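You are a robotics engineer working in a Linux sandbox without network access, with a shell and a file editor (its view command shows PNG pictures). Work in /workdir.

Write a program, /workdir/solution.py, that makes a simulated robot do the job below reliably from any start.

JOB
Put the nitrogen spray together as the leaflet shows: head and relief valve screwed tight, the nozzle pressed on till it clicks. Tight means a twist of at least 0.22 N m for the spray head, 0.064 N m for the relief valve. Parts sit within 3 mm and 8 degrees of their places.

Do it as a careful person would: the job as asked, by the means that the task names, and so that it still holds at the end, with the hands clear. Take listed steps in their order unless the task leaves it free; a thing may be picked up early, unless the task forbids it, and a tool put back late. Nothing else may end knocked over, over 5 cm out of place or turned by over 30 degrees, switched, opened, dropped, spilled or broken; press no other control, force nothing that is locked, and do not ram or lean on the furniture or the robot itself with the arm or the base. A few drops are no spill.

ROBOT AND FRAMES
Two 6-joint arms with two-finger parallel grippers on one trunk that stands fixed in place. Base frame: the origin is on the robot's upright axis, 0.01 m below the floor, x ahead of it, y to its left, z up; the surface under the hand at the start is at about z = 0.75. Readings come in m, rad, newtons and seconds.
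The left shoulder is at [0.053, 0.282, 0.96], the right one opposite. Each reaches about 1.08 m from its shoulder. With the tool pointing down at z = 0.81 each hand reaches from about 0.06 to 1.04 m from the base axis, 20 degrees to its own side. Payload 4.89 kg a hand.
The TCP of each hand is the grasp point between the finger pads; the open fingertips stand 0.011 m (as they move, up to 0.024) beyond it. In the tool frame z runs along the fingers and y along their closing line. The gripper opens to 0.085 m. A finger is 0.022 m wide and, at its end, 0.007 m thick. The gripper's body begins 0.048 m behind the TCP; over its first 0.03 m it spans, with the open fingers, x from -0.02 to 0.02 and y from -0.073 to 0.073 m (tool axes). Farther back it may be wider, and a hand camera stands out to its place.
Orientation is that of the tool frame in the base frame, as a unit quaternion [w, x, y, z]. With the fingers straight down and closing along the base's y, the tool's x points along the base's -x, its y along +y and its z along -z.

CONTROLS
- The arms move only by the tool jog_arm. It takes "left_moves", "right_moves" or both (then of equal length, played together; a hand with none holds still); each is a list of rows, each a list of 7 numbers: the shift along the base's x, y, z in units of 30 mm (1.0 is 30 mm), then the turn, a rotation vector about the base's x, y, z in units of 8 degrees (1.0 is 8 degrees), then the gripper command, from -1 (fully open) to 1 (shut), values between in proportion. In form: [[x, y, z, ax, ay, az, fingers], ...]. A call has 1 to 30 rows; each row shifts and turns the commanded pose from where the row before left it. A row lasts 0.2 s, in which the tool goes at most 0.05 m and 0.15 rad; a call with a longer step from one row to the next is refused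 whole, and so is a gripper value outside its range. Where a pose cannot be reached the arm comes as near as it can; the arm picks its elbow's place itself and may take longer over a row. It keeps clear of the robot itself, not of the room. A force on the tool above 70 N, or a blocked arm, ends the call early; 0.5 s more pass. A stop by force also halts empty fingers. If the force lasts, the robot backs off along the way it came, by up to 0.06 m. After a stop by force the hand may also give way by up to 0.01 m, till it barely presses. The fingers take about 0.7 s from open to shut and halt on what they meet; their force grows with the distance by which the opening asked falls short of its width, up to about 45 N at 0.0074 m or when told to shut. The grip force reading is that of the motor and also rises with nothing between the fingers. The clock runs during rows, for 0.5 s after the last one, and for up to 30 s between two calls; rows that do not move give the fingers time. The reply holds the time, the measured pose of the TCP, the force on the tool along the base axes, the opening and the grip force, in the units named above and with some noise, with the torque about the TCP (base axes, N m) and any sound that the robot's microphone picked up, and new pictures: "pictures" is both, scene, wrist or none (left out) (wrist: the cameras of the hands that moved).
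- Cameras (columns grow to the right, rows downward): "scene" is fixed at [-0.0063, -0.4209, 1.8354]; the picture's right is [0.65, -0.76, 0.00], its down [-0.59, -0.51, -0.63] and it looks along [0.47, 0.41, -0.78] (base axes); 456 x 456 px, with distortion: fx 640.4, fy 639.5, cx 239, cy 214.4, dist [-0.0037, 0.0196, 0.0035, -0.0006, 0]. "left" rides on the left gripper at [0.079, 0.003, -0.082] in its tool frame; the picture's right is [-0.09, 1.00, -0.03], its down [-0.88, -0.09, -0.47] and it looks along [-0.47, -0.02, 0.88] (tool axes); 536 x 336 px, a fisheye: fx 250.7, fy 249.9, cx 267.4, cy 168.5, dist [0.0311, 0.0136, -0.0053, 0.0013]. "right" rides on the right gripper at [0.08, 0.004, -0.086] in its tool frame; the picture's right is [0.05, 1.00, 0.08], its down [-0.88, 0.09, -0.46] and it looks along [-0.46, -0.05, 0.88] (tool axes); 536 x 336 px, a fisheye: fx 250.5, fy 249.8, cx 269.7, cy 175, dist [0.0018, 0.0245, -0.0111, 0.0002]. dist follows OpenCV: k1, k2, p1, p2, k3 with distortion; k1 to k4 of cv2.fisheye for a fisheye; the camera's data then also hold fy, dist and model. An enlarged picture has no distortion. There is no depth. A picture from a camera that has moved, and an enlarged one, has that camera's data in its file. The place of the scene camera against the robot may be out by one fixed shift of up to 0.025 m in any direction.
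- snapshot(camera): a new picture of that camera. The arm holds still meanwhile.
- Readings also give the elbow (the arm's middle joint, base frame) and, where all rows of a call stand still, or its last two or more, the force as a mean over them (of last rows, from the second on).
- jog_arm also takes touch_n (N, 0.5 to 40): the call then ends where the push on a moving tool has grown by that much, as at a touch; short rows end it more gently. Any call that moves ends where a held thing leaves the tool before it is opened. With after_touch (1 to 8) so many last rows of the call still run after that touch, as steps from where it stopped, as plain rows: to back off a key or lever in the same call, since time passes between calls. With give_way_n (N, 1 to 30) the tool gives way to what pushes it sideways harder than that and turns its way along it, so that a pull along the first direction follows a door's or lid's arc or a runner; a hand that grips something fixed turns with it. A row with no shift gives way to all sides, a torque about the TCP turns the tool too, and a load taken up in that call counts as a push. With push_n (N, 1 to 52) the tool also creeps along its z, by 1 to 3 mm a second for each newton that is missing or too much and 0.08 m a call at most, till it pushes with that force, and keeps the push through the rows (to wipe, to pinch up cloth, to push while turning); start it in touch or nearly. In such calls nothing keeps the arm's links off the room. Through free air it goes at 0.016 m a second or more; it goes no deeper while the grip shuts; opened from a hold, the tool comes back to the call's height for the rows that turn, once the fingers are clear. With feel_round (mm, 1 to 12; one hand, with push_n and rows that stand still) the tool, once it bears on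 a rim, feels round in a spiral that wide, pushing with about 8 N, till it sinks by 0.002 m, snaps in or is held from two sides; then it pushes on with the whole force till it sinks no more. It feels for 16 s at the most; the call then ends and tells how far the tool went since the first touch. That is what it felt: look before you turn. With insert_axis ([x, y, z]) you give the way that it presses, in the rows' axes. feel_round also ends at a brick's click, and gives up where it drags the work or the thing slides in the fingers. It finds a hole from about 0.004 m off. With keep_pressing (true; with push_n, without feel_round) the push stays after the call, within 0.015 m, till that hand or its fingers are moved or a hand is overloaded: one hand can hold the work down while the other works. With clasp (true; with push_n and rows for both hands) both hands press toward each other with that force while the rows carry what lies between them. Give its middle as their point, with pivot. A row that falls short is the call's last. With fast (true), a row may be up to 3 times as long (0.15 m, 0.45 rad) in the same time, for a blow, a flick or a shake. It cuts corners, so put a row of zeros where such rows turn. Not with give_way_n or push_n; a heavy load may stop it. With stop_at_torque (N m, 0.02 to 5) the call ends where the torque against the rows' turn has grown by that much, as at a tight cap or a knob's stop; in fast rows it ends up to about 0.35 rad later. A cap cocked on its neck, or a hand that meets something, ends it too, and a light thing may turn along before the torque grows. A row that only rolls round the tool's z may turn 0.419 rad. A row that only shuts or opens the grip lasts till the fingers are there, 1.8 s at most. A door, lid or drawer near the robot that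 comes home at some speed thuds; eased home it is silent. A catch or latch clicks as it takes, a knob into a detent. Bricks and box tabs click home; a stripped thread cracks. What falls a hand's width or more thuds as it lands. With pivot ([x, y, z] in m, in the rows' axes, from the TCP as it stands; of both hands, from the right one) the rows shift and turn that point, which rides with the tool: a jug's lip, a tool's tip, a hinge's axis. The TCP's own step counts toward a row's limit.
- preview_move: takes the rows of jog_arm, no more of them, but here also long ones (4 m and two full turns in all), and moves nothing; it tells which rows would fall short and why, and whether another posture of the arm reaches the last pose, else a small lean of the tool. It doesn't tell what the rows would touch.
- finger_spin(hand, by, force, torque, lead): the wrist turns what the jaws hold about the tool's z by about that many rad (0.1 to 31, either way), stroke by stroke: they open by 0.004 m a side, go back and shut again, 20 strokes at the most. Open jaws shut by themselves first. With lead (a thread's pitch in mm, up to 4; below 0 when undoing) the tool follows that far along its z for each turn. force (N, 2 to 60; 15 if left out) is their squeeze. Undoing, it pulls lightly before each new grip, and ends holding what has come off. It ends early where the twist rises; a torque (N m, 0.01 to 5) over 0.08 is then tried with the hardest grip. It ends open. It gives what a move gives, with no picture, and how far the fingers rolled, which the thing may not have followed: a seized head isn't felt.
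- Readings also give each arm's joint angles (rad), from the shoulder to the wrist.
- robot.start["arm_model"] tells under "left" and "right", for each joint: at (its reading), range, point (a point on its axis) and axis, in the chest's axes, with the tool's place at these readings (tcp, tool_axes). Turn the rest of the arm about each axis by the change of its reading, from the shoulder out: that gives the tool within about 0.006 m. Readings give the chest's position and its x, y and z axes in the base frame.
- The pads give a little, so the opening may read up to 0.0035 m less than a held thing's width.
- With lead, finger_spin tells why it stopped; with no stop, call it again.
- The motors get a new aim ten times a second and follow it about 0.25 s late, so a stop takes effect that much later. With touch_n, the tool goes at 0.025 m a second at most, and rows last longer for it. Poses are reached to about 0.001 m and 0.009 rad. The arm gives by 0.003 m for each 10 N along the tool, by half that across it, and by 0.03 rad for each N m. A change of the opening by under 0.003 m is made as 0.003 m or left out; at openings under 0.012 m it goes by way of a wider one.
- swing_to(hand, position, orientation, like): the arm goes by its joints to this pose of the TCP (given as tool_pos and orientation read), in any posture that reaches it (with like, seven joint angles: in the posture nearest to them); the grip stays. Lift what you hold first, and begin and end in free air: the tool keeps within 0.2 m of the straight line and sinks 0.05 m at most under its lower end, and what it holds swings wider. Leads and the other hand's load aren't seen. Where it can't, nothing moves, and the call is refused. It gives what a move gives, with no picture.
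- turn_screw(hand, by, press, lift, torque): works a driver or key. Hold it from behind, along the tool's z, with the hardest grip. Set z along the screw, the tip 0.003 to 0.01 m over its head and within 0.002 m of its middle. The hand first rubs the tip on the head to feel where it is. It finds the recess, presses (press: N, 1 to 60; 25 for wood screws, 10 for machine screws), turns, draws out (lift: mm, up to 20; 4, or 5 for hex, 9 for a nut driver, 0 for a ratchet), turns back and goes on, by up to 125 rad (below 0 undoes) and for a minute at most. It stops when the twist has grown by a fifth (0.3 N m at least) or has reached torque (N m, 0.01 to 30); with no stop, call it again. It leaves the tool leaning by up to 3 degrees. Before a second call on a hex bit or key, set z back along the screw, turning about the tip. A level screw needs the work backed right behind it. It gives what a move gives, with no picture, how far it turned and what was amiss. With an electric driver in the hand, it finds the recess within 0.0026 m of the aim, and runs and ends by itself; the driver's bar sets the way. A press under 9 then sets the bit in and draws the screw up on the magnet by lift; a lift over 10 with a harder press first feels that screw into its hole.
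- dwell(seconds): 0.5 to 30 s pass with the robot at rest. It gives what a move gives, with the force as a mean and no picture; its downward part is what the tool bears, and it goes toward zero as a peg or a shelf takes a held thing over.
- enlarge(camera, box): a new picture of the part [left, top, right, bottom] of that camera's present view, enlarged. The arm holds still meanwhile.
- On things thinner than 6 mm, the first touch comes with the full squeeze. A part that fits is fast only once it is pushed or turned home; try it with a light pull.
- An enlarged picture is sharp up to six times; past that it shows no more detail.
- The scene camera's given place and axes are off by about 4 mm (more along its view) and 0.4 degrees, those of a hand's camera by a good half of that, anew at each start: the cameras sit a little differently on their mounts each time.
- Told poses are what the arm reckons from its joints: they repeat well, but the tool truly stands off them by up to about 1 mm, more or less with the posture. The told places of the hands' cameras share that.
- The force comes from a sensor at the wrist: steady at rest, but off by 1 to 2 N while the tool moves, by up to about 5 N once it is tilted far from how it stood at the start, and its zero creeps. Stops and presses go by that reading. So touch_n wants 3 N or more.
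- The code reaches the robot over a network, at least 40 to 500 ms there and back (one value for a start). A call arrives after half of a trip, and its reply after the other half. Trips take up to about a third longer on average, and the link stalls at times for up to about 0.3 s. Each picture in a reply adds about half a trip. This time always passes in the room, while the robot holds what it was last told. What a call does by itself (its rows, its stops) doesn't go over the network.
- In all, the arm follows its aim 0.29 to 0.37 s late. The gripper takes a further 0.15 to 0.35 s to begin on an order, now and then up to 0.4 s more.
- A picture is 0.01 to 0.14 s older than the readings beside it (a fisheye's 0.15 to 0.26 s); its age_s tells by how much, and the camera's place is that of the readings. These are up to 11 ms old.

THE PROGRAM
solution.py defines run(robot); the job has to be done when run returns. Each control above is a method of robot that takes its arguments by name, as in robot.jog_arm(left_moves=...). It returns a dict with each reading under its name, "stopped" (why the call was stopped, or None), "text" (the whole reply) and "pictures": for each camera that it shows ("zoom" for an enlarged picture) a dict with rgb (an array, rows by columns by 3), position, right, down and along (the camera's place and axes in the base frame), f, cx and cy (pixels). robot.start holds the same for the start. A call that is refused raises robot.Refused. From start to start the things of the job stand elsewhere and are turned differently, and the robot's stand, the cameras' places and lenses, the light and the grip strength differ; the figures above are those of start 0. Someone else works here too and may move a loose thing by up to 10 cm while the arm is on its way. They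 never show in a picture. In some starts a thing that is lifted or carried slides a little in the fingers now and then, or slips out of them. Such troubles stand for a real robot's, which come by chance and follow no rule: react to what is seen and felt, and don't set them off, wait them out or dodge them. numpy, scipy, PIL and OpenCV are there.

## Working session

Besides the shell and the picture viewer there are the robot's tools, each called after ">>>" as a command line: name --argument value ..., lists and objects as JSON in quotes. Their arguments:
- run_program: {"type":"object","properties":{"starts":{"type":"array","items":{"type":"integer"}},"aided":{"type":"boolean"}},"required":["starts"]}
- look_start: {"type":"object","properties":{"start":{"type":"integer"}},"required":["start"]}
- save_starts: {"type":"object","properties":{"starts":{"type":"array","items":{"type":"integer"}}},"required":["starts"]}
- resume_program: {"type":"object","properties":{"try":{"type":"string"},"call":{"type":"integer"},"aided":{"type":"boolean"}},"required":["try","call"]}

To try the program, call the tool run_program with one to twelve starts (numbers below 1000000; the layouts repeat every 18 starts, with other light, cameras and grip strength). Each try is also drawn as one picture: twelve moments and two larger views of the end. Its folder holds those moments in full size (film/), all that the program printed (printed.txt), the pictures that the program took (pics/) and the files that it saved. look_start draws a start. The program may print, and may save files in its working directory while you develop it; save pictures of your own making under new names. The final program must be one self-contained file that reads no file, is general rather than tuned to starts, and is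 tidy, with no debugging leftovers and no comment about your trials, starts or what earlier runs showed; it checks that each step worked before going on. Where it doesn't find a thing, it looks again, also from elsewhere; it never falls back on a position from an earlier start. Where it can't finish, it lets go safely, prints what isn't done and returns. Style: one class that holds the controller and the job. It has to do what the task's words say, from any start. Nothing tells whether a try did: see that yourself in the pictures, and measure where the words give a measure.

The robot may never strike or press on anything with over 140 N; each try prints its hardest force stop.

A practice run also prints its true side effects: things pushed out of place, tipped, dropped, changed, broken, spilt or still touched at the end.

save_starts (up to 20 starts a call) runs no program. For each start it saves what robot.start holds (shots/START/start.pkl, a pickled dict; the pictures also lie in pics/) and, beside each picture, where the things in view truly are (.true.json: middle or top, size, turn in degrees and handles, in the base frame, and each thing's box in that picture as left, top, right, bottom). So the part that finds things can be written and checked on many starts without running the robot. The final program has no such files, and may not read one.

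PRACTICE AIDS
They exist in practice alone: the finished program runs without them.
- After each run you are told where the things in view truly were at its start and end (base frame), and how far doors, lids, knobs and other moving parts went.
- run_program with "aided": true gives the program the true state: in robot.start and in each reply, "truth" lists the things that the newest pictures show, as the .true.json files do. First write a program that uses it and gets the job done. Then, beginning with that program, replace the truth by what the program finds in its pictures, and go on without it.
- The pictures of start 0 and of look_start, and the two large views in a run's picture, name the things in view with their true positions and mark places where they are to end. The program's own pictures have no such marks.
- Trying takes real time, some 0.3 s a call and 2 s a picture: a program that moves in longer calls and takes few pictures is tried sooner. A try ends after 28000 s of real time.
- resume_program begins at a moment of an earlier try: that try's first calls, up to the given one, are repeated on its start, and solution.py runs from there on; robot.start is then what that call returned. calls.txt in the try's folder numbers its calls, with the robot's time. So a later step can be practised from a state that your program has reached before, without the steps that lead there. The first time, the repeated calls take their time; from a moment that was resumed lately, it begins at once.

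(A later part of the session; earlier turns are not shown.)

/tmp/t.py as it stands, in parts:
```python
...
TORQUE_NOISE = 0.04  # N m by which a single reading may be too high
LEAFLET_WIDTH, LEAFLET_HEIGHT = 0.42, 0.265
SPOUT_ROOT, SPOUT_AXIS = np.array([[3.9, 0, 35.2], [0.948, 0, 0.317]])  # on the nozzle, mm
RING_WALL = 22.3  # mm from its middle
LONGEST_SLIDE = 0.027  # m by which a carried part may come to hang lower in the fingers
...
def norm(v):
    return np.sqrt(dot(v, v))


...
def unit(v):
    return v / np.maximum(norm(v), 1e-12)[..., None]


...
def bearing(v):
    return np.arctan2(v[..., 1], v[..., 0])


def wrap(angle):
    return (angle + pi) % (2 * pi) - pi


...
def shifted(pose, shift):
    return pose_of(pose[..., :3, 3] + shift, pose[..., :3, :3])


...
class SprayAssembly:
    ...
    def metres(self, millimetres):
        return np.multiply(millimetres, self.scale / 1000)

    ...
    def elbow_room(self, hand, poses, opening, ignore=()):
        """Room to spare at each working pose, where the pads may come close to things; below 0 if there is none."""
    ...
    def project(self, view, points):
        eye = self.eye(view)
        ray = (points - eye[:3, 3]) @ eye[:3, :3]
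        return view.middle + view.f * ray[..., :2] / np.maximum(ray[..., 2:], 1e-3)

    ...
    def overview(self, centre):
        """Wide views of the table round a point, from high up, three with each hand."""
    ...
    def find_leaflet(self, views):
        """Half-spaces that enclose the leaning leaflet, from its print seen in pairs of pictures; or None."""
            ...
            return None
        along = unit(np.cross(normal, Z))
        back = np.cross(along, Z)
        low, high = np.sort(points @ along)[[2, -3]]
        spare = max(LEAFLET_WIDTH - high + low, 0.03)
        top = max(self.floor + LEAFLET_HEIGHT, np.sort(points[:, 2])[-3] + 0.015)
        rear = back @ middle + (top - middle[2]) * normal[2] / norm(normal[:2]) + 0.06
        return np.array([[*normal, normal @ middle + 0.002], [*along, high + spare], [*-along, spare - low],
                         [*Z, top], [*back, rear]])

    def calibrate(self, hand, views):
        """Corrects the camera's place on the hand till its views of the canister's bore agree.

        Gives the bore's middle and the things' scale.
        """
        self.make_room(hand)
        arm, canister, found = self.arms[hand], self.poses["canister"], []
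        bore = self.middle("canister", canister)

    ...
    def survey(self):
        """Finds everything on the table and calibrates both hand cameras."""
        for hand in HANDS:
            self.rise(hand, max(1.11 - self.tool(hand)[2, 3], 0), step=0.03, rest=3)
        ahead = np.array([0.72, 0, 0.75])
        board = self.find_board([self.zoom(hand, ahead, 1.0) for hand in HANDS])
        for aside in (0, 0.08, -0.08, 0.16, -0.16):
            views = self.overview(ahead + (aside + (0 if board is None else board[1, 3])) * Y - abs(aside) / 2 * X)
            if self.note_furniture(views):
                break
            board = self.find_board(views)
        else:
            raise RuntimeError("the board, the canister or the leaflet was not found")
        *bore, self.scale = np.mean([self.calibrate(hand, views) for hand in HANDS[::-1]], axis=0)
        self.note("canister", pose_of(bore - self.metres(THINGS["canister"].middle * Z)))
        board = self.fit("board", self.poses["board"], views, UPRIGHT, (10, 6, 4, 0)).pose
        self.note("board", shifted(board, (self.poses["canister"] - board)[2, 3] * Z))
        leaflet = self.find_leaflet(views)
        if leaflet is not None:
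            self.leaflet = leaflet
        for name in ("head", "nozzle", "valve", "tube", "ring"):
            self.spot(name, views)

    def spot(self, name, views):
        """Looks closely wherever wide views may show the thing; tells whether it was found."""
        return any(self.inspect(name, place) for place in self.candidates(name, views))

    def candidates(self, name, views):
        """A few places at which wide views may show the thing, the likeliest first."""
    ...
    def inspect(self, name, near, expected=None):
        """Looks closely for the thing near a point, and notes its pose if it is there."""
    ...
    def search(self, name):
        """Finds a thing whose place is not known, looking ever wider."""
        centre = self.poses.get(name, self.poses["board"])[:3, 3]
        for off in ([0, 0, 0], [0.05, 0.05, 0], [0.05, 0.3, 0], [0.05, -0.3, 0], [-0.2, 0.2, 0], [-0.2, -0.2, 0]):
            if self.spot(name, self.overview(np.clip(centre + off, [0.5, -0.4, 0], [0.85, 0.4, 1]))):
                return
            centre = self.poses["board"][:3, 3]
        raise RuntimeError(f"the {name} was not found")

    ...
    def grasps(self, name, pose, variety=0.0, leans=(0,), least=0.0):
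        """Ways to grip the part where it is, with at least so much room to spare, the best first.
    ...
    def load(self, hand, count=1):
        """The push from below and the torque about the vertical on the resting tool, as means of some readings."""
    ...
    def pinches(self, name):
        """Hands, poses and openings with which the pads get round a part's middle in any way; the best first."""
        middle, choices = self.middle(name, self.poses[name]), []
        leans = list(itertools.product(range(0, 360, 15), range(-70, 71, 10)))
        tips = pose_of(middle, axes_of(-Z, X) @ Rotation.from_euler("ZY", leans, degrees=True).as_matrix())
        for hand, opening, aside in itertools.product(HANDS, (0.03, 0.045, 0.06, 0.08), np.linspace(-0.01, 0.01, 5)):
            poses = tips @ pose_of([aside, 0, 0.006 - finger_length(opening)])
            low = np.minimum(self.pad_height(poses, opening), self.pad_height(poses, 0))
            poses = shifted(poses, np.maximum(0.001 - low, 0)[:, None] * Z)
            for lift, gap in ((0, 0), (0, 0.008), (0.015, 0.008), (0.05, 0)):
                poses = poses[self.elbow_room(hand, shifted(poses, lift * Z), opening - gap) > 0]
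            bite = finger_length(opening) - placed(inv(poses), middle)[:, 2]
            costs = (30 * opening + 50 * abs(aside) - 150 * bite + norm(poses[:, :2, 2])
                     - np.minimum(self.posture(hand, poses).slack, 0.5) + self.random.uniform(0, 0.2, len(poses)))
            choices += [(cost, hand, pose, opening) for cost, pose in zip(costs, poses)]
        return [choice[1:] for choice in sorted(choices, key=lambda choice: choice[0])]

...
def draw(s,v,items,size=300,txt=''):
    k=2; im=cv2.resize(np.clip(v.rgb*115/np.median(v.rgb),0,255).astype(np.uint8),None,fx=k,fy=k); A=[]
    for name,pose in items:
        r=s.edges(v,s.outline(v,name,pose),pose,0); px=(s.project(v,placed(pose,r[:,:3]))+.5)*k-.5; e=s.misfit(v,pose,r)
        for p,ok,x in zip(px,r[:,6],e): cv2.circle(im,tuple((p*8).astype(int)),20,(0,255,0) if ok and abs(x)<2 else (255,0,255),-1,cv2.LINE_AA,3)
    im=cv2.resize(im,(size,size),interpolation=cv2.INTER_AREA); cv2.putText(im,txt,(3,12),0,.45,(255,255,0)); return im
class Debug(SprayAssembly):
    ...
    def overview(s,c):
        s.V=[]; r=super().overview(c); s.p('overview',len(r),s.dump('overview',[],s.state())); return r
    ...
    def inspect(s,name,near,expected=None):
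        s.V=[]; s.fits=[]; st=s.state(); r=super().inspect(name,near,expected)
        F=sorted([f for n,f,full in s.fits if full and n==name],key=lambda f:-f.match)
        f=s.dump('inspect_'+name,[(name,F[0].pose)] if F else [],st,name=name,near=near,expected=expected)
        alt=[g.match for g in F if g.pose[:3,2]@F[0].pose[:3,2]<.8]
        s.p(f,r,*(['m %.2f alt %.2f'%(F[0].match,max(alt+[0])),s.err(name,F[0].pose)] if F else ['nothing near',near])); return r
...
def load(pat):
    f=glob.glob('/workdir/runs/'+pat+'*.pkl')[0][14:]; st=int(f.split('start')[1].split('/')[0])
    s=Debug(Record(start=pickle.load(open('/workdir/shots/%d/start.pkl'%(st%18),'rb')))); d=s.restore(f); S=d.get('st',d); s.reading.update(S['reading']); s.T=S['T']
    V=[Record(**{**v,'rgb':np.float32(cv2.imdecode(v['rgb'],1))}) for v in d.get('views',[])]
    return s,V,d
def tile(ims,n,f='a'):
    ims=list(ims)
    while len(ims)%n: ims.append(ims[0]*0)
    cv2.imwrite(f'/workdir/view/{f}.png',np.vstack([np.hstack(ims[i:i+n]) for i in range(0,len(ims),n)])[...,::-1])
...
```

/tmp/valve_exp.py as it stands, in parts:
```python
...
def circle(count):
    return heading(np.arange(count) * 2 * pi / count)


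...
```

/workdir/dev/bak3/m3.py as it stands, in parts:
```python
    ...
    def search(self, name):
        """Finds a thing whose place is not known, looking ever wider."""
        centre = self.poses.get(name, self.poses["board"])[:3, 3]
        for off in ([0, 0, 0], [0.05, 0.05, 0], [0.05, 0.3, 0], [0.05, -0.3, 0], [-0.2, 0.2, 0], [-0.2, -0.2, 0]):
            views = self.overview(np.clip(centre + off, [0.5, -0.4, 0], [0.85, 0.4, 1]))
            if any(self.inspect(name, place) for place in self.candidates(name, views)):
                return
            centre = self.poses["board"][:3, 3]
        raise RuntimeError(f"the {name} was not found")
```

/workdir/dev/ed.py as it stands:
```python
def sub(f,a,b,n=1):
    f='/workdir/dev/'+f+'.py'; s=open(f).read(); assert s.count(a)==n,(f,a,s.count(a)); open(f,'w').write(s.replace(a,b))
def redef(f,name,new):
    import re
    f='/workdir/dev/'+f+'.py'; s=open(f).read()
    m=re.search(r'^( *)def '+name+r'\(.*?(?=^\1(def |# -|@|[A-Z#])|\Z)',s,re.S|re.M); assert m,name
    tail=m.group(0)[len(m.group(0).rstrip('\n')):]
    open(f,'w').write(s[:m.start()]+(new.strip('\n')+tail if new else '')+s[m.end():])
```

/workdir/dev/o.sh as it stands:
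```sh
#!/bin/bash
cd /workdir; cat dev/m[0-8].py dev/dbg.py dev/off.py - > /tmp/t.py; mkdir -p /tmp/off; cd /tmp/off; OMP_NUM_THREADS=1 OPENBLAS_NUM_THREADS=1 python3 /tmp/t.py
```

View /workdir/view/a.png

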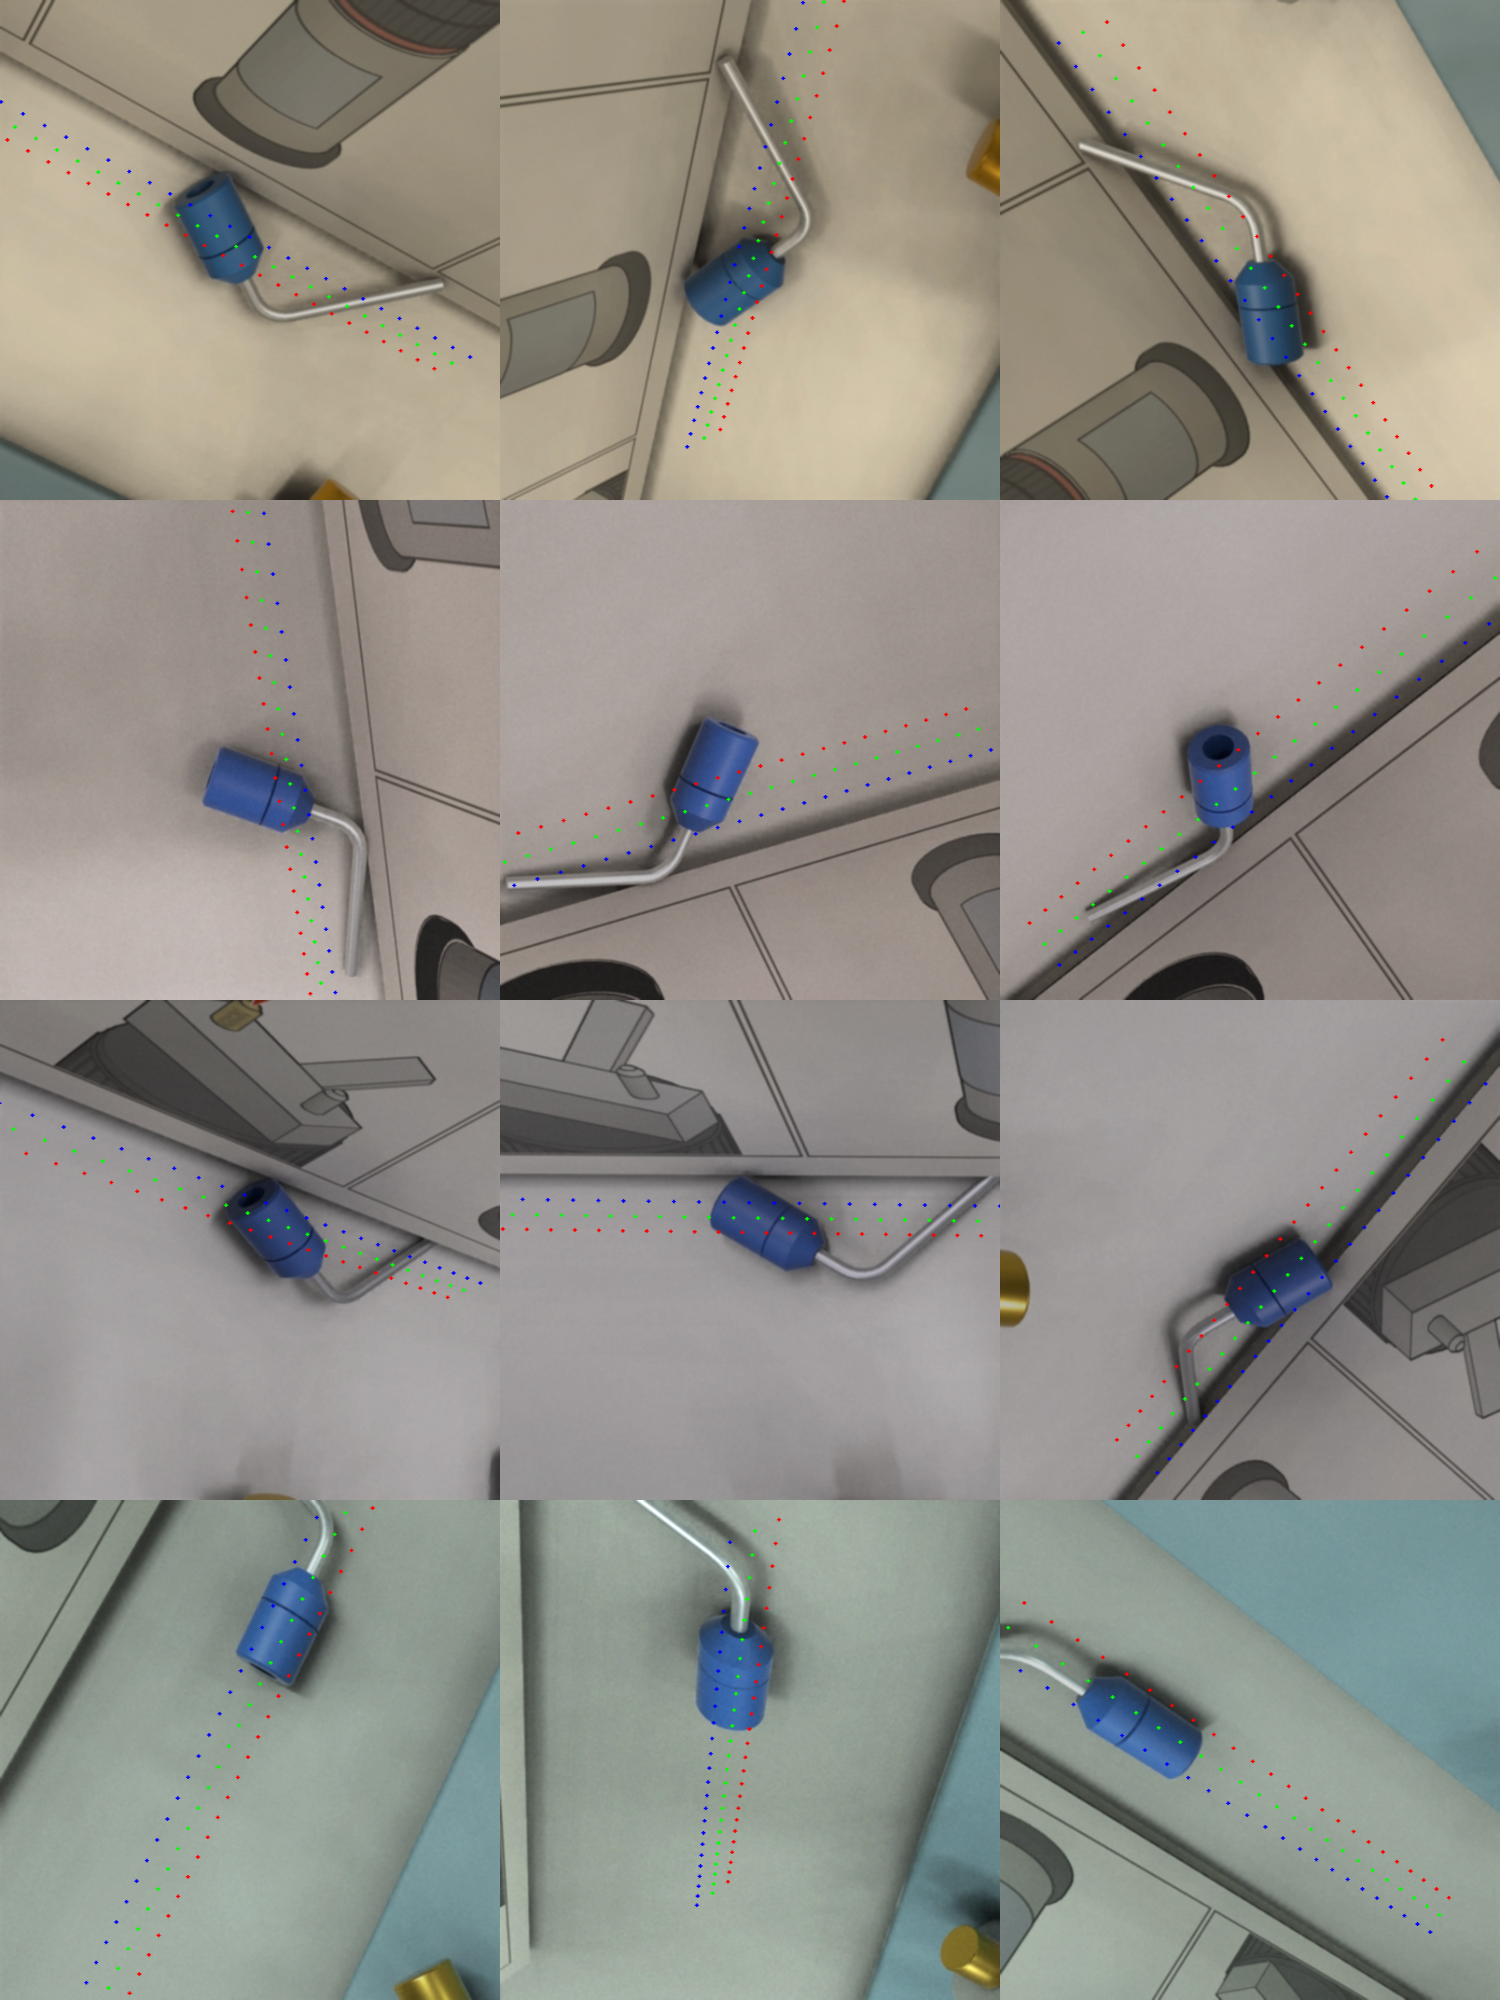

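```bash
cd /workdir/dev; cat > /tmp/q.py <<'E'
for st in range(72,84):
    last=None
    for f in sorted(glob.glob('/workdir/runs/062_start%d/[0-9]*.pkl'%st)):
        d=pickle.load(open(f,'rb'))['st']; t=d['T'].get('nitrogen spray leaflet')
        if t and (t['centre'],t['yaw'],d['leaflet'][0,3])!=last:
            last=(t['centre'],t['yaw'],d['leaflet'][0,3]); n=d['leaflet'][0]
            print(st,f.split('/')[-1],t['centre'],t['yaw'],t.get('size'),t['foot_top_z'],'dist of centre from plane %.1f'%(1000*(n[:3]@t['centre']-n[3]+.002)),'yaw %.1f'%np.degrees(bearing(n[:3])))
ims=[]
for f in ['062_start75/07_','062_start76/07_','062_start77/07_','062_start79/11_']:
    s,V,d=load(f); n,al=s.leaflet[0],s.leaflet[1,:3]; nh=unit(n[:3]*(1-Z)); c=d['near']; table=s.floor-s.metres(8)
    for v in V:
        im=cv2.resize(np.clip(v.rgb*150/np.median(v.rgb),0,255).astype(np.uint8),(330,330)); k=330/v.rgb.shape[0]
        for h,col in ((0,(255,0,0)),(.005,(0,255,0)),(.01,(0,0,255))):
            p=c*(1-Z)+(table+h)*Z; p=p-(p@n[:3]-n[3]+.002)*nh/norm(n[:2])
            for q in s.project(v,p+np.linspace(-.06,.06,25)[:,None]*al): cv2.circle(im,tuple(((q+.5)*k*8).astype(int)),10,col,-1,cv2.LINE_AA,3)
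        ims.append(im)
tile(ims[:12],3)
E
./o.sh < /tmp/q.py
```

```text
72 01_overview.pkl [0.908, 0.057, 0.876] -97.0 [0.4, 0.183, 0.253] [0.75, 1.002] dist of centre from plane -576.0 yaw 180.0
72 02_inspect_head.pkl [0.908, 0.057, 0.876] -97.0 [0.4, 0.183, 0.253] [0.75, 1.002] dist of centre from plane -20.2 yaw 172.4
72 12_inspect_nozzle.pkl [0.92, 0.058, 0.876] -95.0 [0.4, 0.183, 0.253] [0.75, 1.002] dist of centre from plane -30.5 yaw 172.4
72 17_inspect_nozzle.pkl [0.921, 0.058, 0.876] -95.0 [0.4, 0.183, 0.253] [0.75, 1.002] dist of centre from plane -31.3 yaw 172.4
72 21_inspect_nozzle.pkl [0.923, 0.058, 0.876] -94.0 [0.4, 0.183, 0.253] [0.75, 1.002] dist of centre from plane -33.0 yaw 172.4
73 01_overview.pkl [0.915, -0.002, 0.862] -79.0 [0.409, 0.188, 0.259] [0.733, 0.992] dist of centre from plane -583.0 yaw 180.0
73 02_inspect_head.pkl [0.915, -0.002, 0.862] -79.0 [0.409, 0.188, 0.259] [0.733, 0.992] dist of centre from plane -19.6 yaw -168.8
73 08_shove_valve.pkl [0.917, -0.001, 0.862] -78.0 [0.409, 0.188, 0.259] [0.733, 0.992] dist of centre from plane -21.4 yaw -168.8
74 01_overview.pkl [0.448, 0.04, 0.87] 87.0 [0.389, 0.178, 0.246] [0.747, 0.993] dist of centre from plane -116.0 yaw 180.0
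74 02_inspect_head.pkl [0.448, 0.04, 0.87] 87.0 [0.389, 0.178, 0.246] [0.747, 0.993] dist of centre from plane -17.9 yaw -3.2
74 15_shove_valve.pkl [0.447, 0.04, 0.87] 87.0 [0.389, 0.178, 0.246] [0.747, 0.993] dist of centre from plane -18.7 yaw -3.2
74 17_inspect_valve.pkl [0.446, 0.04, 0.87] 87.0 [0.389, 0.178, 0.246] [0.747, 0.993] dist of centre from plane -19.6 yaw -3.2
75 01_overview.pkl [0.477, -0.071, 0.874] 94.0 [0.418, 0.192, 0.264] [0.742, 1.007] dist of centre from plane -145.0 yaw 180.0
75 02_inspect_head.pkl [0.477, -0.071, 0.874] 94.0 [0.418, 0.192, 0.264] [0.742, 1.007] dist of centre from plane -19.7 yaw 4.3
75 08_shove_valve.pkl [0.472, -0.071, 0.874] 95.0 [0.418, 0.192, 0.264] [0.742, 1.007] dist of centre from plane -24.0 yaw 4.3
75 12_inspect_nozzle.pkl [0.469, -0.071, 0.874] 95.0 [0.418, 0.192, 0.264] [0.742, 1.007] dist of centre from plane -26.6 yaw 4.3
75 15_inspect_nozzle.pkl [0.466, -0.071, 0.874] 95.0 [0.418, 0.192, 0.264] [0.742, 1.007] dist of centre from plane -29.2 yaw 4.3
76 01_overview.pkl [0.461, -0.088, 0.87] 103.0 [0.418, 0.192, 0.264] [0.738, 1.002] dist of centre from plane -129.0 yaw 180.0
76 02_inspect_head.pkl [0.461, -0.088, 0.87] 103.0 [0.418, 0.192, 0.264] [0.738, 1.002] dist of centre from plane -20.4 yaw 13.3
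76 08_shove_valve.pkl [0.46, -0.088, 0.87] 103.0 [0.418, 0.192, 0.264] [0.738, 1.002] dist of centre from plane -21.3 yaw 13.3
76 11_inspect_nozzle.pkl [0.457, -0.089, 0.87] 103.0 [0.418, 0.192, 0.264] [0.738, 1.002] dist of centre from plane -24.0 yaw 13.3
76 12_shove_nozzle.pkl [0.45, -0.089, 0.87] 103.0 [0.418, 0.192, 0.264] [0.738, 1.002] dist of centre from plane -29.9 yaw 13.3
77 01_overview.pkl [0.453, 0.094, 0.872] 88.0 [0.411, 0.188, 0.26] [0.742, 1.001] dist of centre from plane -121.0 yaw 180.0
77 02_inspect_head.pkl [0.453, 0.094, 0.872] 88.0 [0.411, 0.188, 0.26] [0.742, 1.001] dist of centre from plane -18.8 yaw -2.5
77 08_shove_valve.pkl [0.446, 0.094, 0.872] 88.0 [0.411, 0.188, 0.26] [0.742, 1.001] dist of centre from plane -24.9 yaw -2.5
77 10_inspect_valve.pkl [0.444, 0.094, 0.872] 88.0 [0.411, 0.188, 0.26] [0.742, 1.001] dist of centre from plane -26.6 yaw -2.5
77 14_inspect_nozzle.pkl [0.443, 0.094, 0.872] 88.0 [0.411, 0.188, 0.26] [0.742, 1.001] dist of centre from plane -27.5 yaw -2.5
78 01_overview.pkl [0.989, -0.017, 0.879] -73.0 [0.42, 0.192, 0.265] [0.746, 1.011] dist of centre from plane -657.0 yaw 180.0
78 02_inspect_head.pkl [0.989, -0.017, 0.879] -73.0 [0.42, 0.192, 0.265] [0.746, 1.011] dist of centre from plane -19.4 yaw -163.4
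79 01_overview.pkl [0.475, 0.025, 0.866] 91.0 [0.42, 0.193, 0.265] [0.733, 0.998] dist of centre from plane -143.0 yaw 180.0
79 02_inspect_head.pkl [0.475, 0.025, 0.866] 91.0 [0.42, 0.193, 0.265] [0.733, 0.998] dist of centre from plane -19.4 yaw 1.3
79 12_inspect_nozzle.pkl [0.443, 0.027, 0.866] 87.0 [0.42, 0.193, 0.265] [0.733, 0.998] dist of centre from plane -47.0 yaw 1.3
80 01_overview.pkl [0.473, 0.092, 0.874] 96.0 [0.417, 0.191, 0.263] [0.742, 1.006] dist of centre from plane -141.0 yaw 180.0
80 02_inspect_head.pkl [0.473, 0.092, 0.874] 96.0 [0.417, 0.191, 0.263] [0.742, 1.006] dist of centre from plane -20.1 yaw 6.3
80 24_shove_nozzle.pkl [0.472, 0.092, 0.874] 97.0 [0.417, 0.191, 0.263] [0.743, 1.006] dist of centre from plane -20.9 yaw 6.3
80 25_inspect_nozzle.pkl [0.472, 0.091, 0.874] 97.0 [0.417, 0.191, 0.263] [0.743, 1.006] dist of centre from plane -21.0 yaw 6.3
81 01_overview.pkl [0.969, 0.166, 0.873] -73.0 [0.418, 0.192, 0.264] [0.741, 1.005] dist of centre from plane -637.0 yaw 180.0
81 02_inspect_head.pkl [0.969, 0.166, 0.873] -73.0 [0.418, 0.192, 0.264] [0.741, 1.005] dist of centre from plane -19.6 yaw -163.3
81 09_shove_valve.pkl [0.972, 0.168, 0.873] -72.0 [0.418, 0.192, 0.264] [0.741, 1.005] dist of centre from plane -22.6 yaw -163.3
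81 15_inspect_nozzle.pkl [0.974, 0.169, 0.873] -72.0 [0.418, 0.192, 0.264] [0.741, 1.005] dist of centre from plane -24.5 yaw -163.3
82 01_overview.pkl [0.485, -0.063, 0.874] 94.0 [0.398, 0.183, 0.252] [0.748, 0.999] dist of centre from plane -153.0 yaw 180.0
82 02_inspect_head.pkl [0.485, -0.063, 0.874] 94.0 [0.398, 0.183, 0.252] [0.748, 0.999] dist of centre from plane -18.9 yaw 3.6
82 08_shove_valve.pkl [0.484, -0.063, 0.874] 94.0 [0.398, 0.183, 0.252] [0.748, 0.999] dist of centre from plane -19.8 yaw 3.6
82 13_shove_valve.pkl [0.482, -0.063, 0.874] 94.0 [0.398, 0.183, 0.252] [0.748, 0.999] dist of centre from plane -21.5 yaw 3.6
82 16_inspect_nozzle.pkl [0.473, -0.062, 0.874] 92.0 [0.398, 0.183, 0.252] [0.748, 0.999] dist of centre from plane -29.3 yaw 3.6
82 20_inspect_nozzle.pkl [0.472, -0.062, 0.874] 92.0 [0.398, 0.183, 0.252] [0.748, 0.999] dist of centre from plane -30.1 yaw 3.6
83 01_overview.pkl [0.429, -0.069, 0.864] 88.0 [0.417, 0.191, 0.263] [0.733, 0.996] dist of centre from plane -97.0 yaw 180.0
83 02_inspect_head.pkl [0.429, -0.069, 0.864] 88.0 [0.417, 0.191, 0.263] [0.733, 0.996] dist of centre from plane -20.4 yaw -1.7
83 08_shove_valve.pkl [0.423, -0.069, 0.864] 89.0 [0.417, 0.191, 0.263] [0.733, 0.996] dist of centre from plane -25.7 yaw -1.7
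83 12_inspect_valve.pkl [0.42, -0.069, 0.864] 89.0 [0.417, 0.191, 0.263] [0.733, 0.996] dist of centre from plane -28.3 yaw -1.7
```

View /workdir/view/a.png

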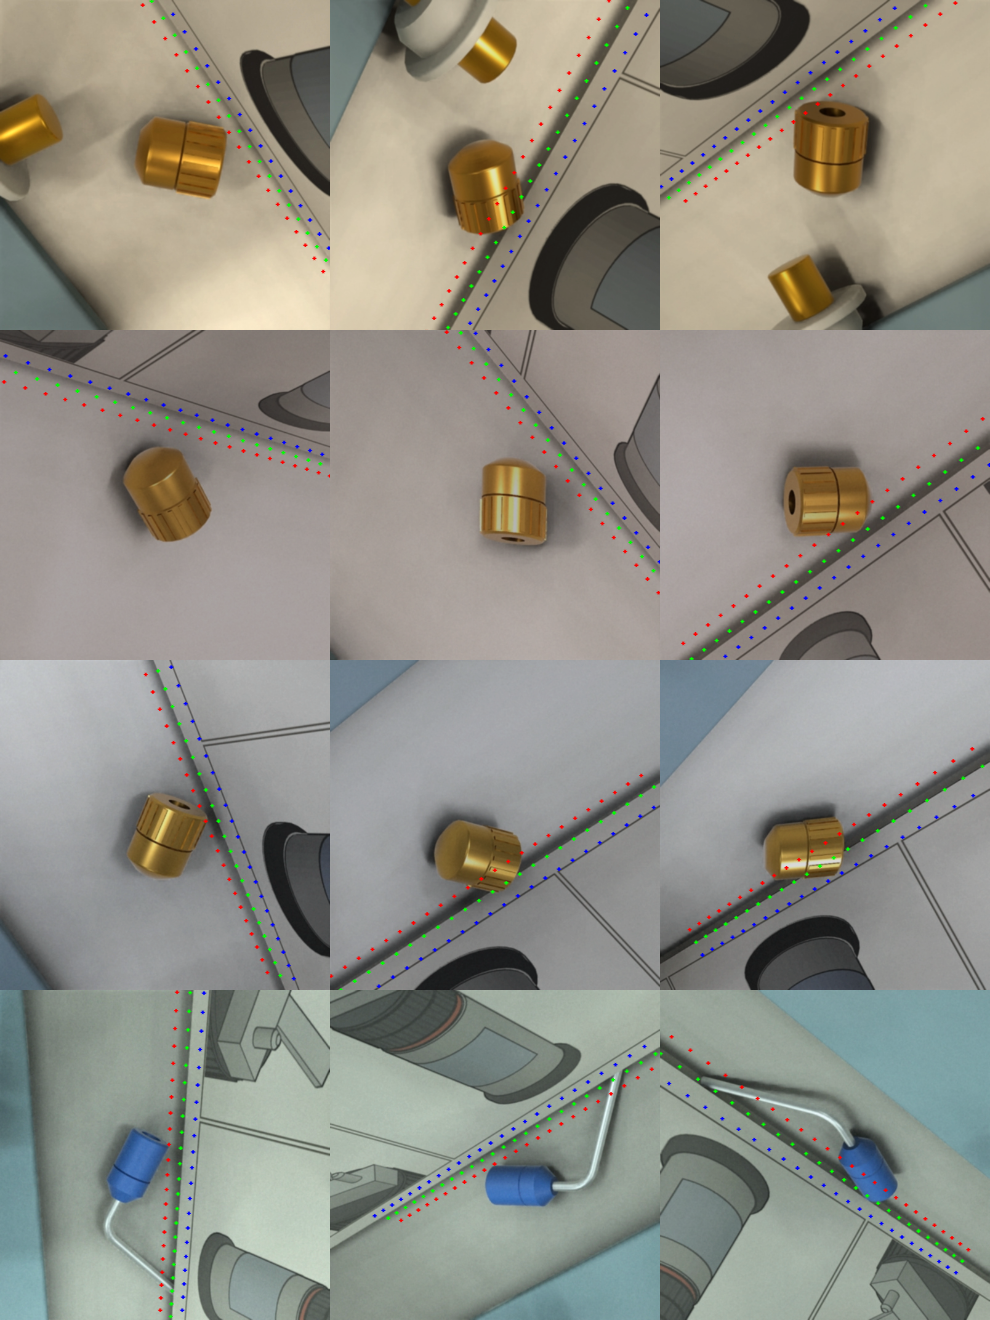

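```bash
cd /workdir/dev; mkdir -p bak6; cp m[0-9].py bak6/; cat > /tmp/q.py <<'E'
for f in sorted(glob.glob('/workdir/runs/062_start*/[1-9]*overview.pkl')+glob.glob('/workdir/runs/054_start*/[1-9]*overview.pkl')):
    s,V,d=load(f[14:-4]); t=s.T.get('nitrogen spray leaflet'); t0=time.time(); L=s.find_leaflet(V)
    def D(L): return 'dist %.1f dyaw %.1f lean %.1f width %.3f'%(1000*(L[0,:3]@t['centre']-L[0,3]+.002),np.degrees(wrap(bearing(L[0,:3])-radians(t['yaw']-90))),np.degrees(np.arcsin(L[0,2])),L[1:3,3].sum())
    print(f[14:-4],D(s.leaflet),'->',None if L is None else D(L),'%.1fs'%(time.time()-t0))
E
./o.sh < /tmp/q.py
```

```text
054_start72/27_overview dist -19.9 dyaw -0.6 lean 30.0 width 0.461 -> dist -19.9 dyaw -0.4 lean 30.3 width 0.526 0.4s
054_start72/43_overview dist -19.9 dyaw -0.6 lean 30.0 width 0.461 -> dist -20.3 dyaw -0.2 lean 30.2 width 0.508 0.4s
054_start73/19_overview dist -19.8 dyaw 0.1 lean 30.1 width 0.452 -> dist -19.6 dyaw 0.1 lean 30.1 width 0.454 0.4s
054_start73/23_overview dist -19.8 dyaw 0.1 lean 30.1 width 0.452 -> dist -19.7 dyaw 0.1 lean 30.1 width 0.454 0.4s
054_start76/28_overview dist -20.0 dyaw 0.4 lean 30.4 width 0.460 -> None 0.3s
054_start76/42_overview dist -20.0 dyaw 0.4 lean 30.4 width 0.460 -> dist -20.1 dyaw 0.3 lean 30.4 width 0.498 0.4s
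054_start78/17_overview dist -21.0 dyaw 0.1 lean 29.9 width 0.471 -> dist -20.7 dyaw 0.3 lean 30.1 width 0.512 0.4s
054_start81/39_overview dist -19.8 dyaw -0.4 lean 30.0 width 0.452 -> dist -20.5 dyaw -0.2 lean 29.8 width 0.576 0.3s
054_start81/45_overview dist -19.8 dyaw -0.4 lean 30.0 width 0.452 -> dist -19.8 dyaw -0.3 lean 30.1 width 0.451 0.4s
054_start81/46_overview dist -19.8 dyaw -0.4 lean 30.0 width 0.452 -> dist -19.4 dyaw -0.2 lean 30.2 width 0.452 0.4s
054_start81/52_overview dist -29.5 dyaw -2.4 lean 30.0 width 0.452 -> dist -19.0 dyaw 0.1 lean 29.8 width 0.481 0.4s
054_start81/56_overview dist -29.5 dyaw -2.4 lean 30.0 width 0.452 -> dist -19.0 dyaw 0.2 lean 29.9 width 0.456 0.4s
054_start81/58_overview dist -29.5 dyaw -2.4 lean 30.0 width 0.452 -> dist -19.6 dyaw -0.1 lean 30.1 width 0.471 0.4s
054_start81/61_overview dist -29.5 dyaw -2.4 lean 30.0 width 0.452 -> dist -22.5 dyaw 2.3 lean 30.9 width 0.743 0.3s
054_start81/65_overview dist -29.5 dyaw -2.4 lean 30.0 width 0.452 -> dist -18.1 dyaw -0.5 lean 30.8 width 0.688 0.3s
054_start81/66_overview dist -29.5 dyaw -2.4 lean 30.0 width 0.452 -> None 0.3s
054_start82/28_overview dist -18.6 dyaw -0.3 lean 30.2 width 0.468 -> None 0.3s
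062_start75/16_overview dist -29.2 dyaw -0.7 lean 30.4 width 0.454 -> dist -20.3 dyaw -0.3 lean 29.9 width 0.451 0.4s
062_start75/18_overview dist -29.2 dyaw -0.7 lean 30.4 width 0.454 -> dist -24.3 dyaw -0.1 lean 28.0 width 0.511 0.3s
062_start75/22_overview dist -29.2 dyaw -0.7 lean 30.4 width 0.454 -> None 0.3s
062_start75/26_overview dist -29.2 dyaw -0.7 lean 30.4 width 0.454 -> dist -14.1 dyaw -0.1 lean 32.9 width 0.794 0.3s
062_start75/29_overview dist -29.2 dyaw -0.7 lean 30.4 width 0.454 -> None 0.3s
062_start75/33_overview dist -29.2 dyaw -0.7 lean 30.4 width 0.454 -> dist -20.3 dyaw -0.4 lean 30.0 width 0.477 0.3s
062_start76/14_overview dist -29.9 dyaw 0.3 lean 30.3 width 0.506 -> dist -20.8 dyaw 0.7 lean 30.4 width 0.478 0.3s
062_start76/17_overview dist -29.9 dyaw 0.3 lean 30.3 width 0.506 -> None 0.3s
062_start76/19_overview dist -29.9 dyaw 0.3 lean 30.3 width 0.506 -> None 0.2s
062_start76/23_overview dist -29.9 dyaw 0.3 lean 30.3 width 0.506 -> dist -21.2 dyaw -0.2 lean 30.0 width 0.800 0.3s
062_start76/25_overview dist -29.9 dyaw 0.3 lean 30.3 width 0.506 -> dist -19.5 dyaw -0.0 lean 30.5 width 0.638 0.3s
062_start76/29_overview dist -29.9 dyaw 0.3 lean 30.3 width 0.506 -> dist -20.8 dyaw 0.8 lean 30.0 width 0.494 0.3s
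062_start77/15_overview dist -27.5 dyaw -0.5 lean 30.0 width 0.495 -> dist -19.1 dyaw -0.3 lean 30.3 width 0.541 0.3s
062_start77/17_overview dist -27.5 dyaw -0.5 lean 30.0 width 0.495 -> None 0.3s
062_start77/19_overview dist -27.5 dyaw -0.5 lean 30.0 width 0.495 -> None 0.2s
062_start77/23_overview dist -27.5 dyaw -0.5 lean 30.0 width 0.495 -> None 0.3s
062_start77/25_overview dist -27.5 dyaw -0.5 lean 30.0 width 0.495 -> None 0.3s
062_start77/29_overview dist -27.5 dyaw -0.5 lean 30.0 width 0.495 -> dist -17.4 dyaw -1.8 lean 28.8 width 0.566 0.3s
062_start78/23_overview dist -19.4 dyaw -0.4 lean 30.5 width 0.477 -> dist -19.7 dyaw 0.2 lean 30.3 width 0.458 0.3s
062_start79/13_overview dist -47.0 dyaw 4.3 lean 30.2 width 0.450 -> dist -19.9 dyaw 0.1 lean 30.3 width 0.483 0.3s
062_start79/15_overview dist -47.0 dyaw 4.3 lean 30.2 width 0.450 -> None 0.3s
062_start79/17_overview dist -47.0 dyaw 4.3 lean 30.2 width 0.450 -> dist -41.7 dyaw 2.2 lean 21.6 width 0.709 0.3s
062_start79/21_overview dist -47.0 dyaw 4.3 lean 30.2 width 0.450 -> None 0.3s
062_start79/23_overview dist -47.0 dyaw 4.3 lean 30.2 width 0.450 -> dist -20.4 dyaw 0.0 lean 30.2 width 0.484 0.4s
062_start79/27_overview dist -47.0 dyaw 4.3 lean 30.2 width 0.450 -> None 0.3s
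062_start81/16_overview dist -24.5 dyaw -1.3 lean 29.9 width 0.453 -> dist -20.0 dyaw 0.0 lean 30.0 width 0.459 0.4s
062_start81/19_overview dist -24.5 dyaw -1.3 lean 29.9 width 0.453 -> dist -19.8 dyaw 0.1 lean 29.9 width 0.453 0.4s
062_start81/22_overview dist -24.5 dyaw -1.3 lean 29.9 width 0.453 -> dist -19.7 dyaw -0.2 lean 30.0 width 0.466 0.3s
062_start81/26_overview dist -24.5 dyaw -1.3 lean 29.9 width 0.453 -> dist -24.7 dyaw 1.9 lean 31.0 width 0.745 0.3s
062_start81/30_overview dist -24.5 dyaw -1.3 lean 29.9 width 0.453 -> dist -22.2 dyaw -0.6 lean 29.5 width 0.679 0.3s
062_start81/32_overview dist -24.5 dyaw -1.3 lean 29.9 width 0.453 -> None 0.3s
062_start82/17_overview dist -29.3 dyaw 1.6 lean 29.8 width 0.469 -> dist -18.6 dyaw -0.2 lean 30.3 width 0.471 0.3s
```

```bash
cd /workdir/dev; cat > /tmp/e.py <<'E'
from ed import *
sub('m3','''    def calibrate(self, hand, views):''','''    def update_leaflet(self, views):
        """Notes the leaflet anew if the views show most of it: it stands loose, so it may have shifted."""
        leaflet = self.find_leaflet(views)
        if leaflet is not None and leaflet[1:3, 3].sum() < max(1.3 * LEAFLET_WIDTH, self.leaflet[1:3, 3].sum() + 0.02):
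            self.leaflet = leaflet

    def calibrate(self, hand, views):''')
sub('m3','''        leaflet = self.find_leaflet(views)
        if leaflet is not None:
            self.leaflet = leaflet
        for name in''','''        self.update_leaflet(views)
        for name in''')
sub('m3','''            if self.spot(name, self.overview(np.clip(centre + off, [0.5, -0.4, 0], [0.85, 0.4, 1]))):
''','''            views = self.overview(np.clip(centre + off, [0.5, -0.4, 0], [0.85, 0.4, 1]))
            self.update_leaflet(views)
            if self.spot(name, views):
''')
sub('m3','''[*Z, top], [*back, rear]])''','''[*Z, top], [*back, rear], [*-Z, LEAFLET_FOOT - self.floor]])''')
sub('m0','''LEAFLET_WIDTH, LEAFLET_HEIGHT = 0.42, 0.265
''','''LEAFLET_WIDTH, LEAFLET_HEIGHT = 0.42, 0.265
LEAFLET_FOOT = 0.003  # m from its lower edge up to the board's level; a thin thing fits under that edge
''')
sub('m4','''                poses = poses[self.elbow_room(hand, shifted(poses, lift * Z), opening - gap) > 0]
''','''                poses = poses[self.elbow_room(hand, shifted(poses, lift * Z), opening - gap) > 0]
            for closing in (0.01, opening / 2):
                poses = poses[self.elbow_room(hand, poses, closing, [name]) > 0]
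''')
E
PYTHONPATH=. python3 /tmp/e.py; cat > /tmp/q.py <<'E'
ims=[]
for o,f in [('062_start75/16_','062_start75/17_'),('062_start76/14_','062_start76/15_'),('062_start77/15_','062_start77/16_'),('062_start79/13_','062_start79/12_'),('062_start81/16_','062_start81/17_'),('062_start79/01_','062_start79/11_')]:
    _,W,_=load(o); s,V,d=load(f); s.update_leaflet(W); s.solids.pop('nozzle',None)
    print(f,'cand',np.round(s.candidates('nozzle',W),3).tolist(),s.T['spray nozzle']['centre'])
    s.close_views=lambda *a:V; s.p=lambda *a:print(*a); s.dump=lambda *a,**k:''
    s.inspect('nozzle',d['near'],d['expected']); ims+=[draw(s,v,[('nozzle',s.poses['nozzle'])],250) for v in V]
    print('   ways',len(s.grasps('nozzle',s.poses['nozzle'])),len(s.grasps('nozzle',s.poses['nozzle'],0,range(-40,41,10),-.003)),'pinches',len(s.pinches('nozzle')))
tile(ims,6)
E
./o.sh < /tmp/q.py
```

```text
062_start75/17_ cand [[0.576, -0.109, 0.75]] [0.568, -0.089, 0.751]
 True m 0.72 alt 0.00 at [ 0.571 -0.118  0.751] ax [ 0.45  0.89 -0.06] err [0.8 -0.5 2.0] tilt 95
   ways 0 4 pinches 15
062_start76/15_ cand [[0.563, -0.06, 0.743], [0.559, -0.043, 0.771]] [0.554, -0.043, 0.742]
 True m 0.82 alt 0.00 at [ 0.572 -0.063  0.744] ax [-0.97  0.26 -0.  ] err [-7.4 -27.6 -0.3] tilt 90
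   ways 4 30 pinches 663
062_start77/16_ cand [[0.544, -0.016, 0.751]] [0.539, 0.002, 0.746]
 True m 0.81 alt 0.00 at [ 0.538 -0.025  0.748] ax [0.55 0.84 0.01] err [-0.2 0.4 -0.3] tilt 90
   ways 0 4 pinches 29
062_start79/12_ cand [[0.572, -0.032, 0.743]] [0.557, -0.018, 0.737]
 True m 0.71 alt 0.00 at [ 0.573 -0.041  0.74 ] ax [-0.03  1.   -0.  ] err [0.8 0.1 -1.0] tilt 90
   ways 30 88 pinches 2348
062_start81/17_ cand [[0.898, 0.059, 0.749], [0.956, -0.005, 0.809]] [0.909, 0.043, 0.745]
 True m 0.80 alt 0.00 at [0.9   0.069 0.747] ax [-0.24 -0.97  0.  ] err [-0.4 0.1 -0.3] tilt 90
   ways 0 0 pinches 26
062_start79/11_ cand [[0.78, 0.095, 0.748]] [0.579, -0.04, 0.737]
 True m 0.73 alt 0.60 at [ 0.584 -0.068  0.74 ] ax [ 0.41  0.91 -0.02] err [0.7 0.2 0.7] tilt 90
   ways 0 8 pinches 119
```

View /workdir/view/a.png

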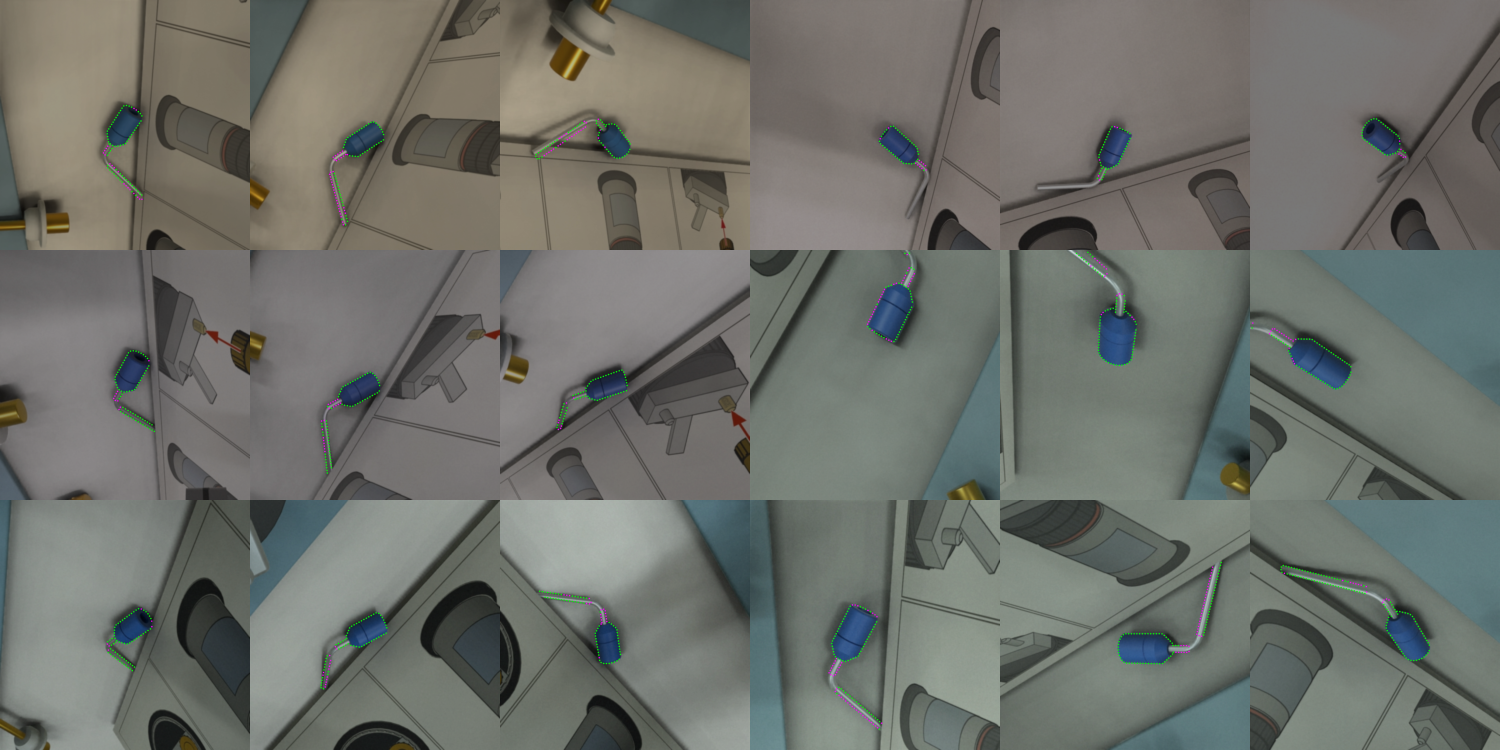

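```bash
cd /workdir/dev; cat mc.py; (cat foot.py; echo "NM=['valve','nozzle','valve','tube','nozzle']; mc(range(120))") | timeout 560 ./o.sh | tail -30
```

```text
import multiprocessing as mp
F=[f for f in sorted(glob.glob('/workdir/runs/03[01]_start*/0[78]_pick_ring.pkl'))]
def job(k,show=False):
    rng=np.random.default_rng(k); t=time.time()
    s,V,d=load(F[k%len(F)][14:-4]); m=mocked(s); L=[]; s.p=lambda *a:L.append(' '.join(str(x)[:60] for x in a)); s.st=lambda h,t:L.append(t)
    for h in HANDS: s.rise(h,.1); s.park(h)
    sh=rng.uniform(-.04,.04,3)*[1,1.5,0]
    for n in list(s.poses): s.note(n,shifted(s.poses[n],sh))
    s.leaflet[:,3]+=s.leaflet[:,:3]@sh
    for n in PARTS[1:]: s.solids.pop(n,None)
    for name in PARTS[1:]:
        body=s.spheres(name,np.eye(4))
        while True:
            rise=radians(THINGS[name].rests[0]); a=rng.uniform(0,2*pi)
            xy=[rng.uniform(-.2,.21),rng.uniform(.03,.13) if name in('head','tube') else rng.uniform(-.15,.02),0]
            P=pose_of(placed(s.poses['board'],np.array(xy)),axes_of(np.cos(rise)*heading(a)+np.sin(rise)*Z,heading(a+pi/2)*rng.choice([1,-1]))); P=shifted(P,P[:3,3]-s.middle(name,P))
            pts=placed(P,body[:,:3]); P=shifted(P,(s.floor-s.height(pts*(1-Z)+s.floor*Z)-pts[:,2]+body[:,3]).max()*Z)
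            if (s.gap(placed(P,body[:,:3]),[name])-body[:,3]).min()>(.005 if name in('head','tube') else .014) and s.overreach(s.middle(name,P)+.03*Z)<.018: break
        s.note(name,P)
    done=0; err=''
    try:
        s.draw_canister_near()
        for n in PARTS: m.turn=0; s.fit_part(n); done+=1
    except RuntimeError as e:
        b=s.spheres(n,s.poses[n]); err='%s at %s g%.0f o%.0f can %s'%(e,mm(placed(inv(s.poses['board']),s.middle(n,s.poses[n]))[:2]),1000*(s.gap(b[:,:3],[n])-b[:,3]).min(),1000*s.overreach(s.middle(n,s.poses[n])+.03*Z),s.poses['canister'][:2,3].round(2))
    except Exception: err=traceback.format_exc(limit=-2)
    if show: print('\n'.join(L)); return s
    return k,err,sum('put down' in l for l in L),sum('shove to' in l for l in L),sum('no route' in l for l in L),round(time.time()-t)
def mc(ks):
    R=[]
    with mp.Pool(2) as p:
        for r in p.imap_unordered(job,ks):
            R.append(r)
            if r[1] or r[2]>5 or r[5]>40: print(*r,flush=True)
    print(len(R),'runs',sum(bool(r[1]) for r in R),'failed',sum(r[3]>0 for r in R),'shoved',np.bincount([r[2] for r in R]))
[(('nozzle', '', '', -1), 12), (('nozzle', 'far', '', 0), 9), (('nozzle', 'far', '', 1), 1), (('nozzle', 'near', '', 0), 25), (('nozzle', 'near', '', 1), 1), (('tube', '', '', -1), 15), (('tube', 'far', '', 0), 5), (('tube', 'near', '', 0), 4), (('valve', 'far', '', 0), 4), (('valve', 'far', '', 1), 12), (('valve', 'near', '', 0), 15), (('valve', 'near', '', 1), 17)]
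```

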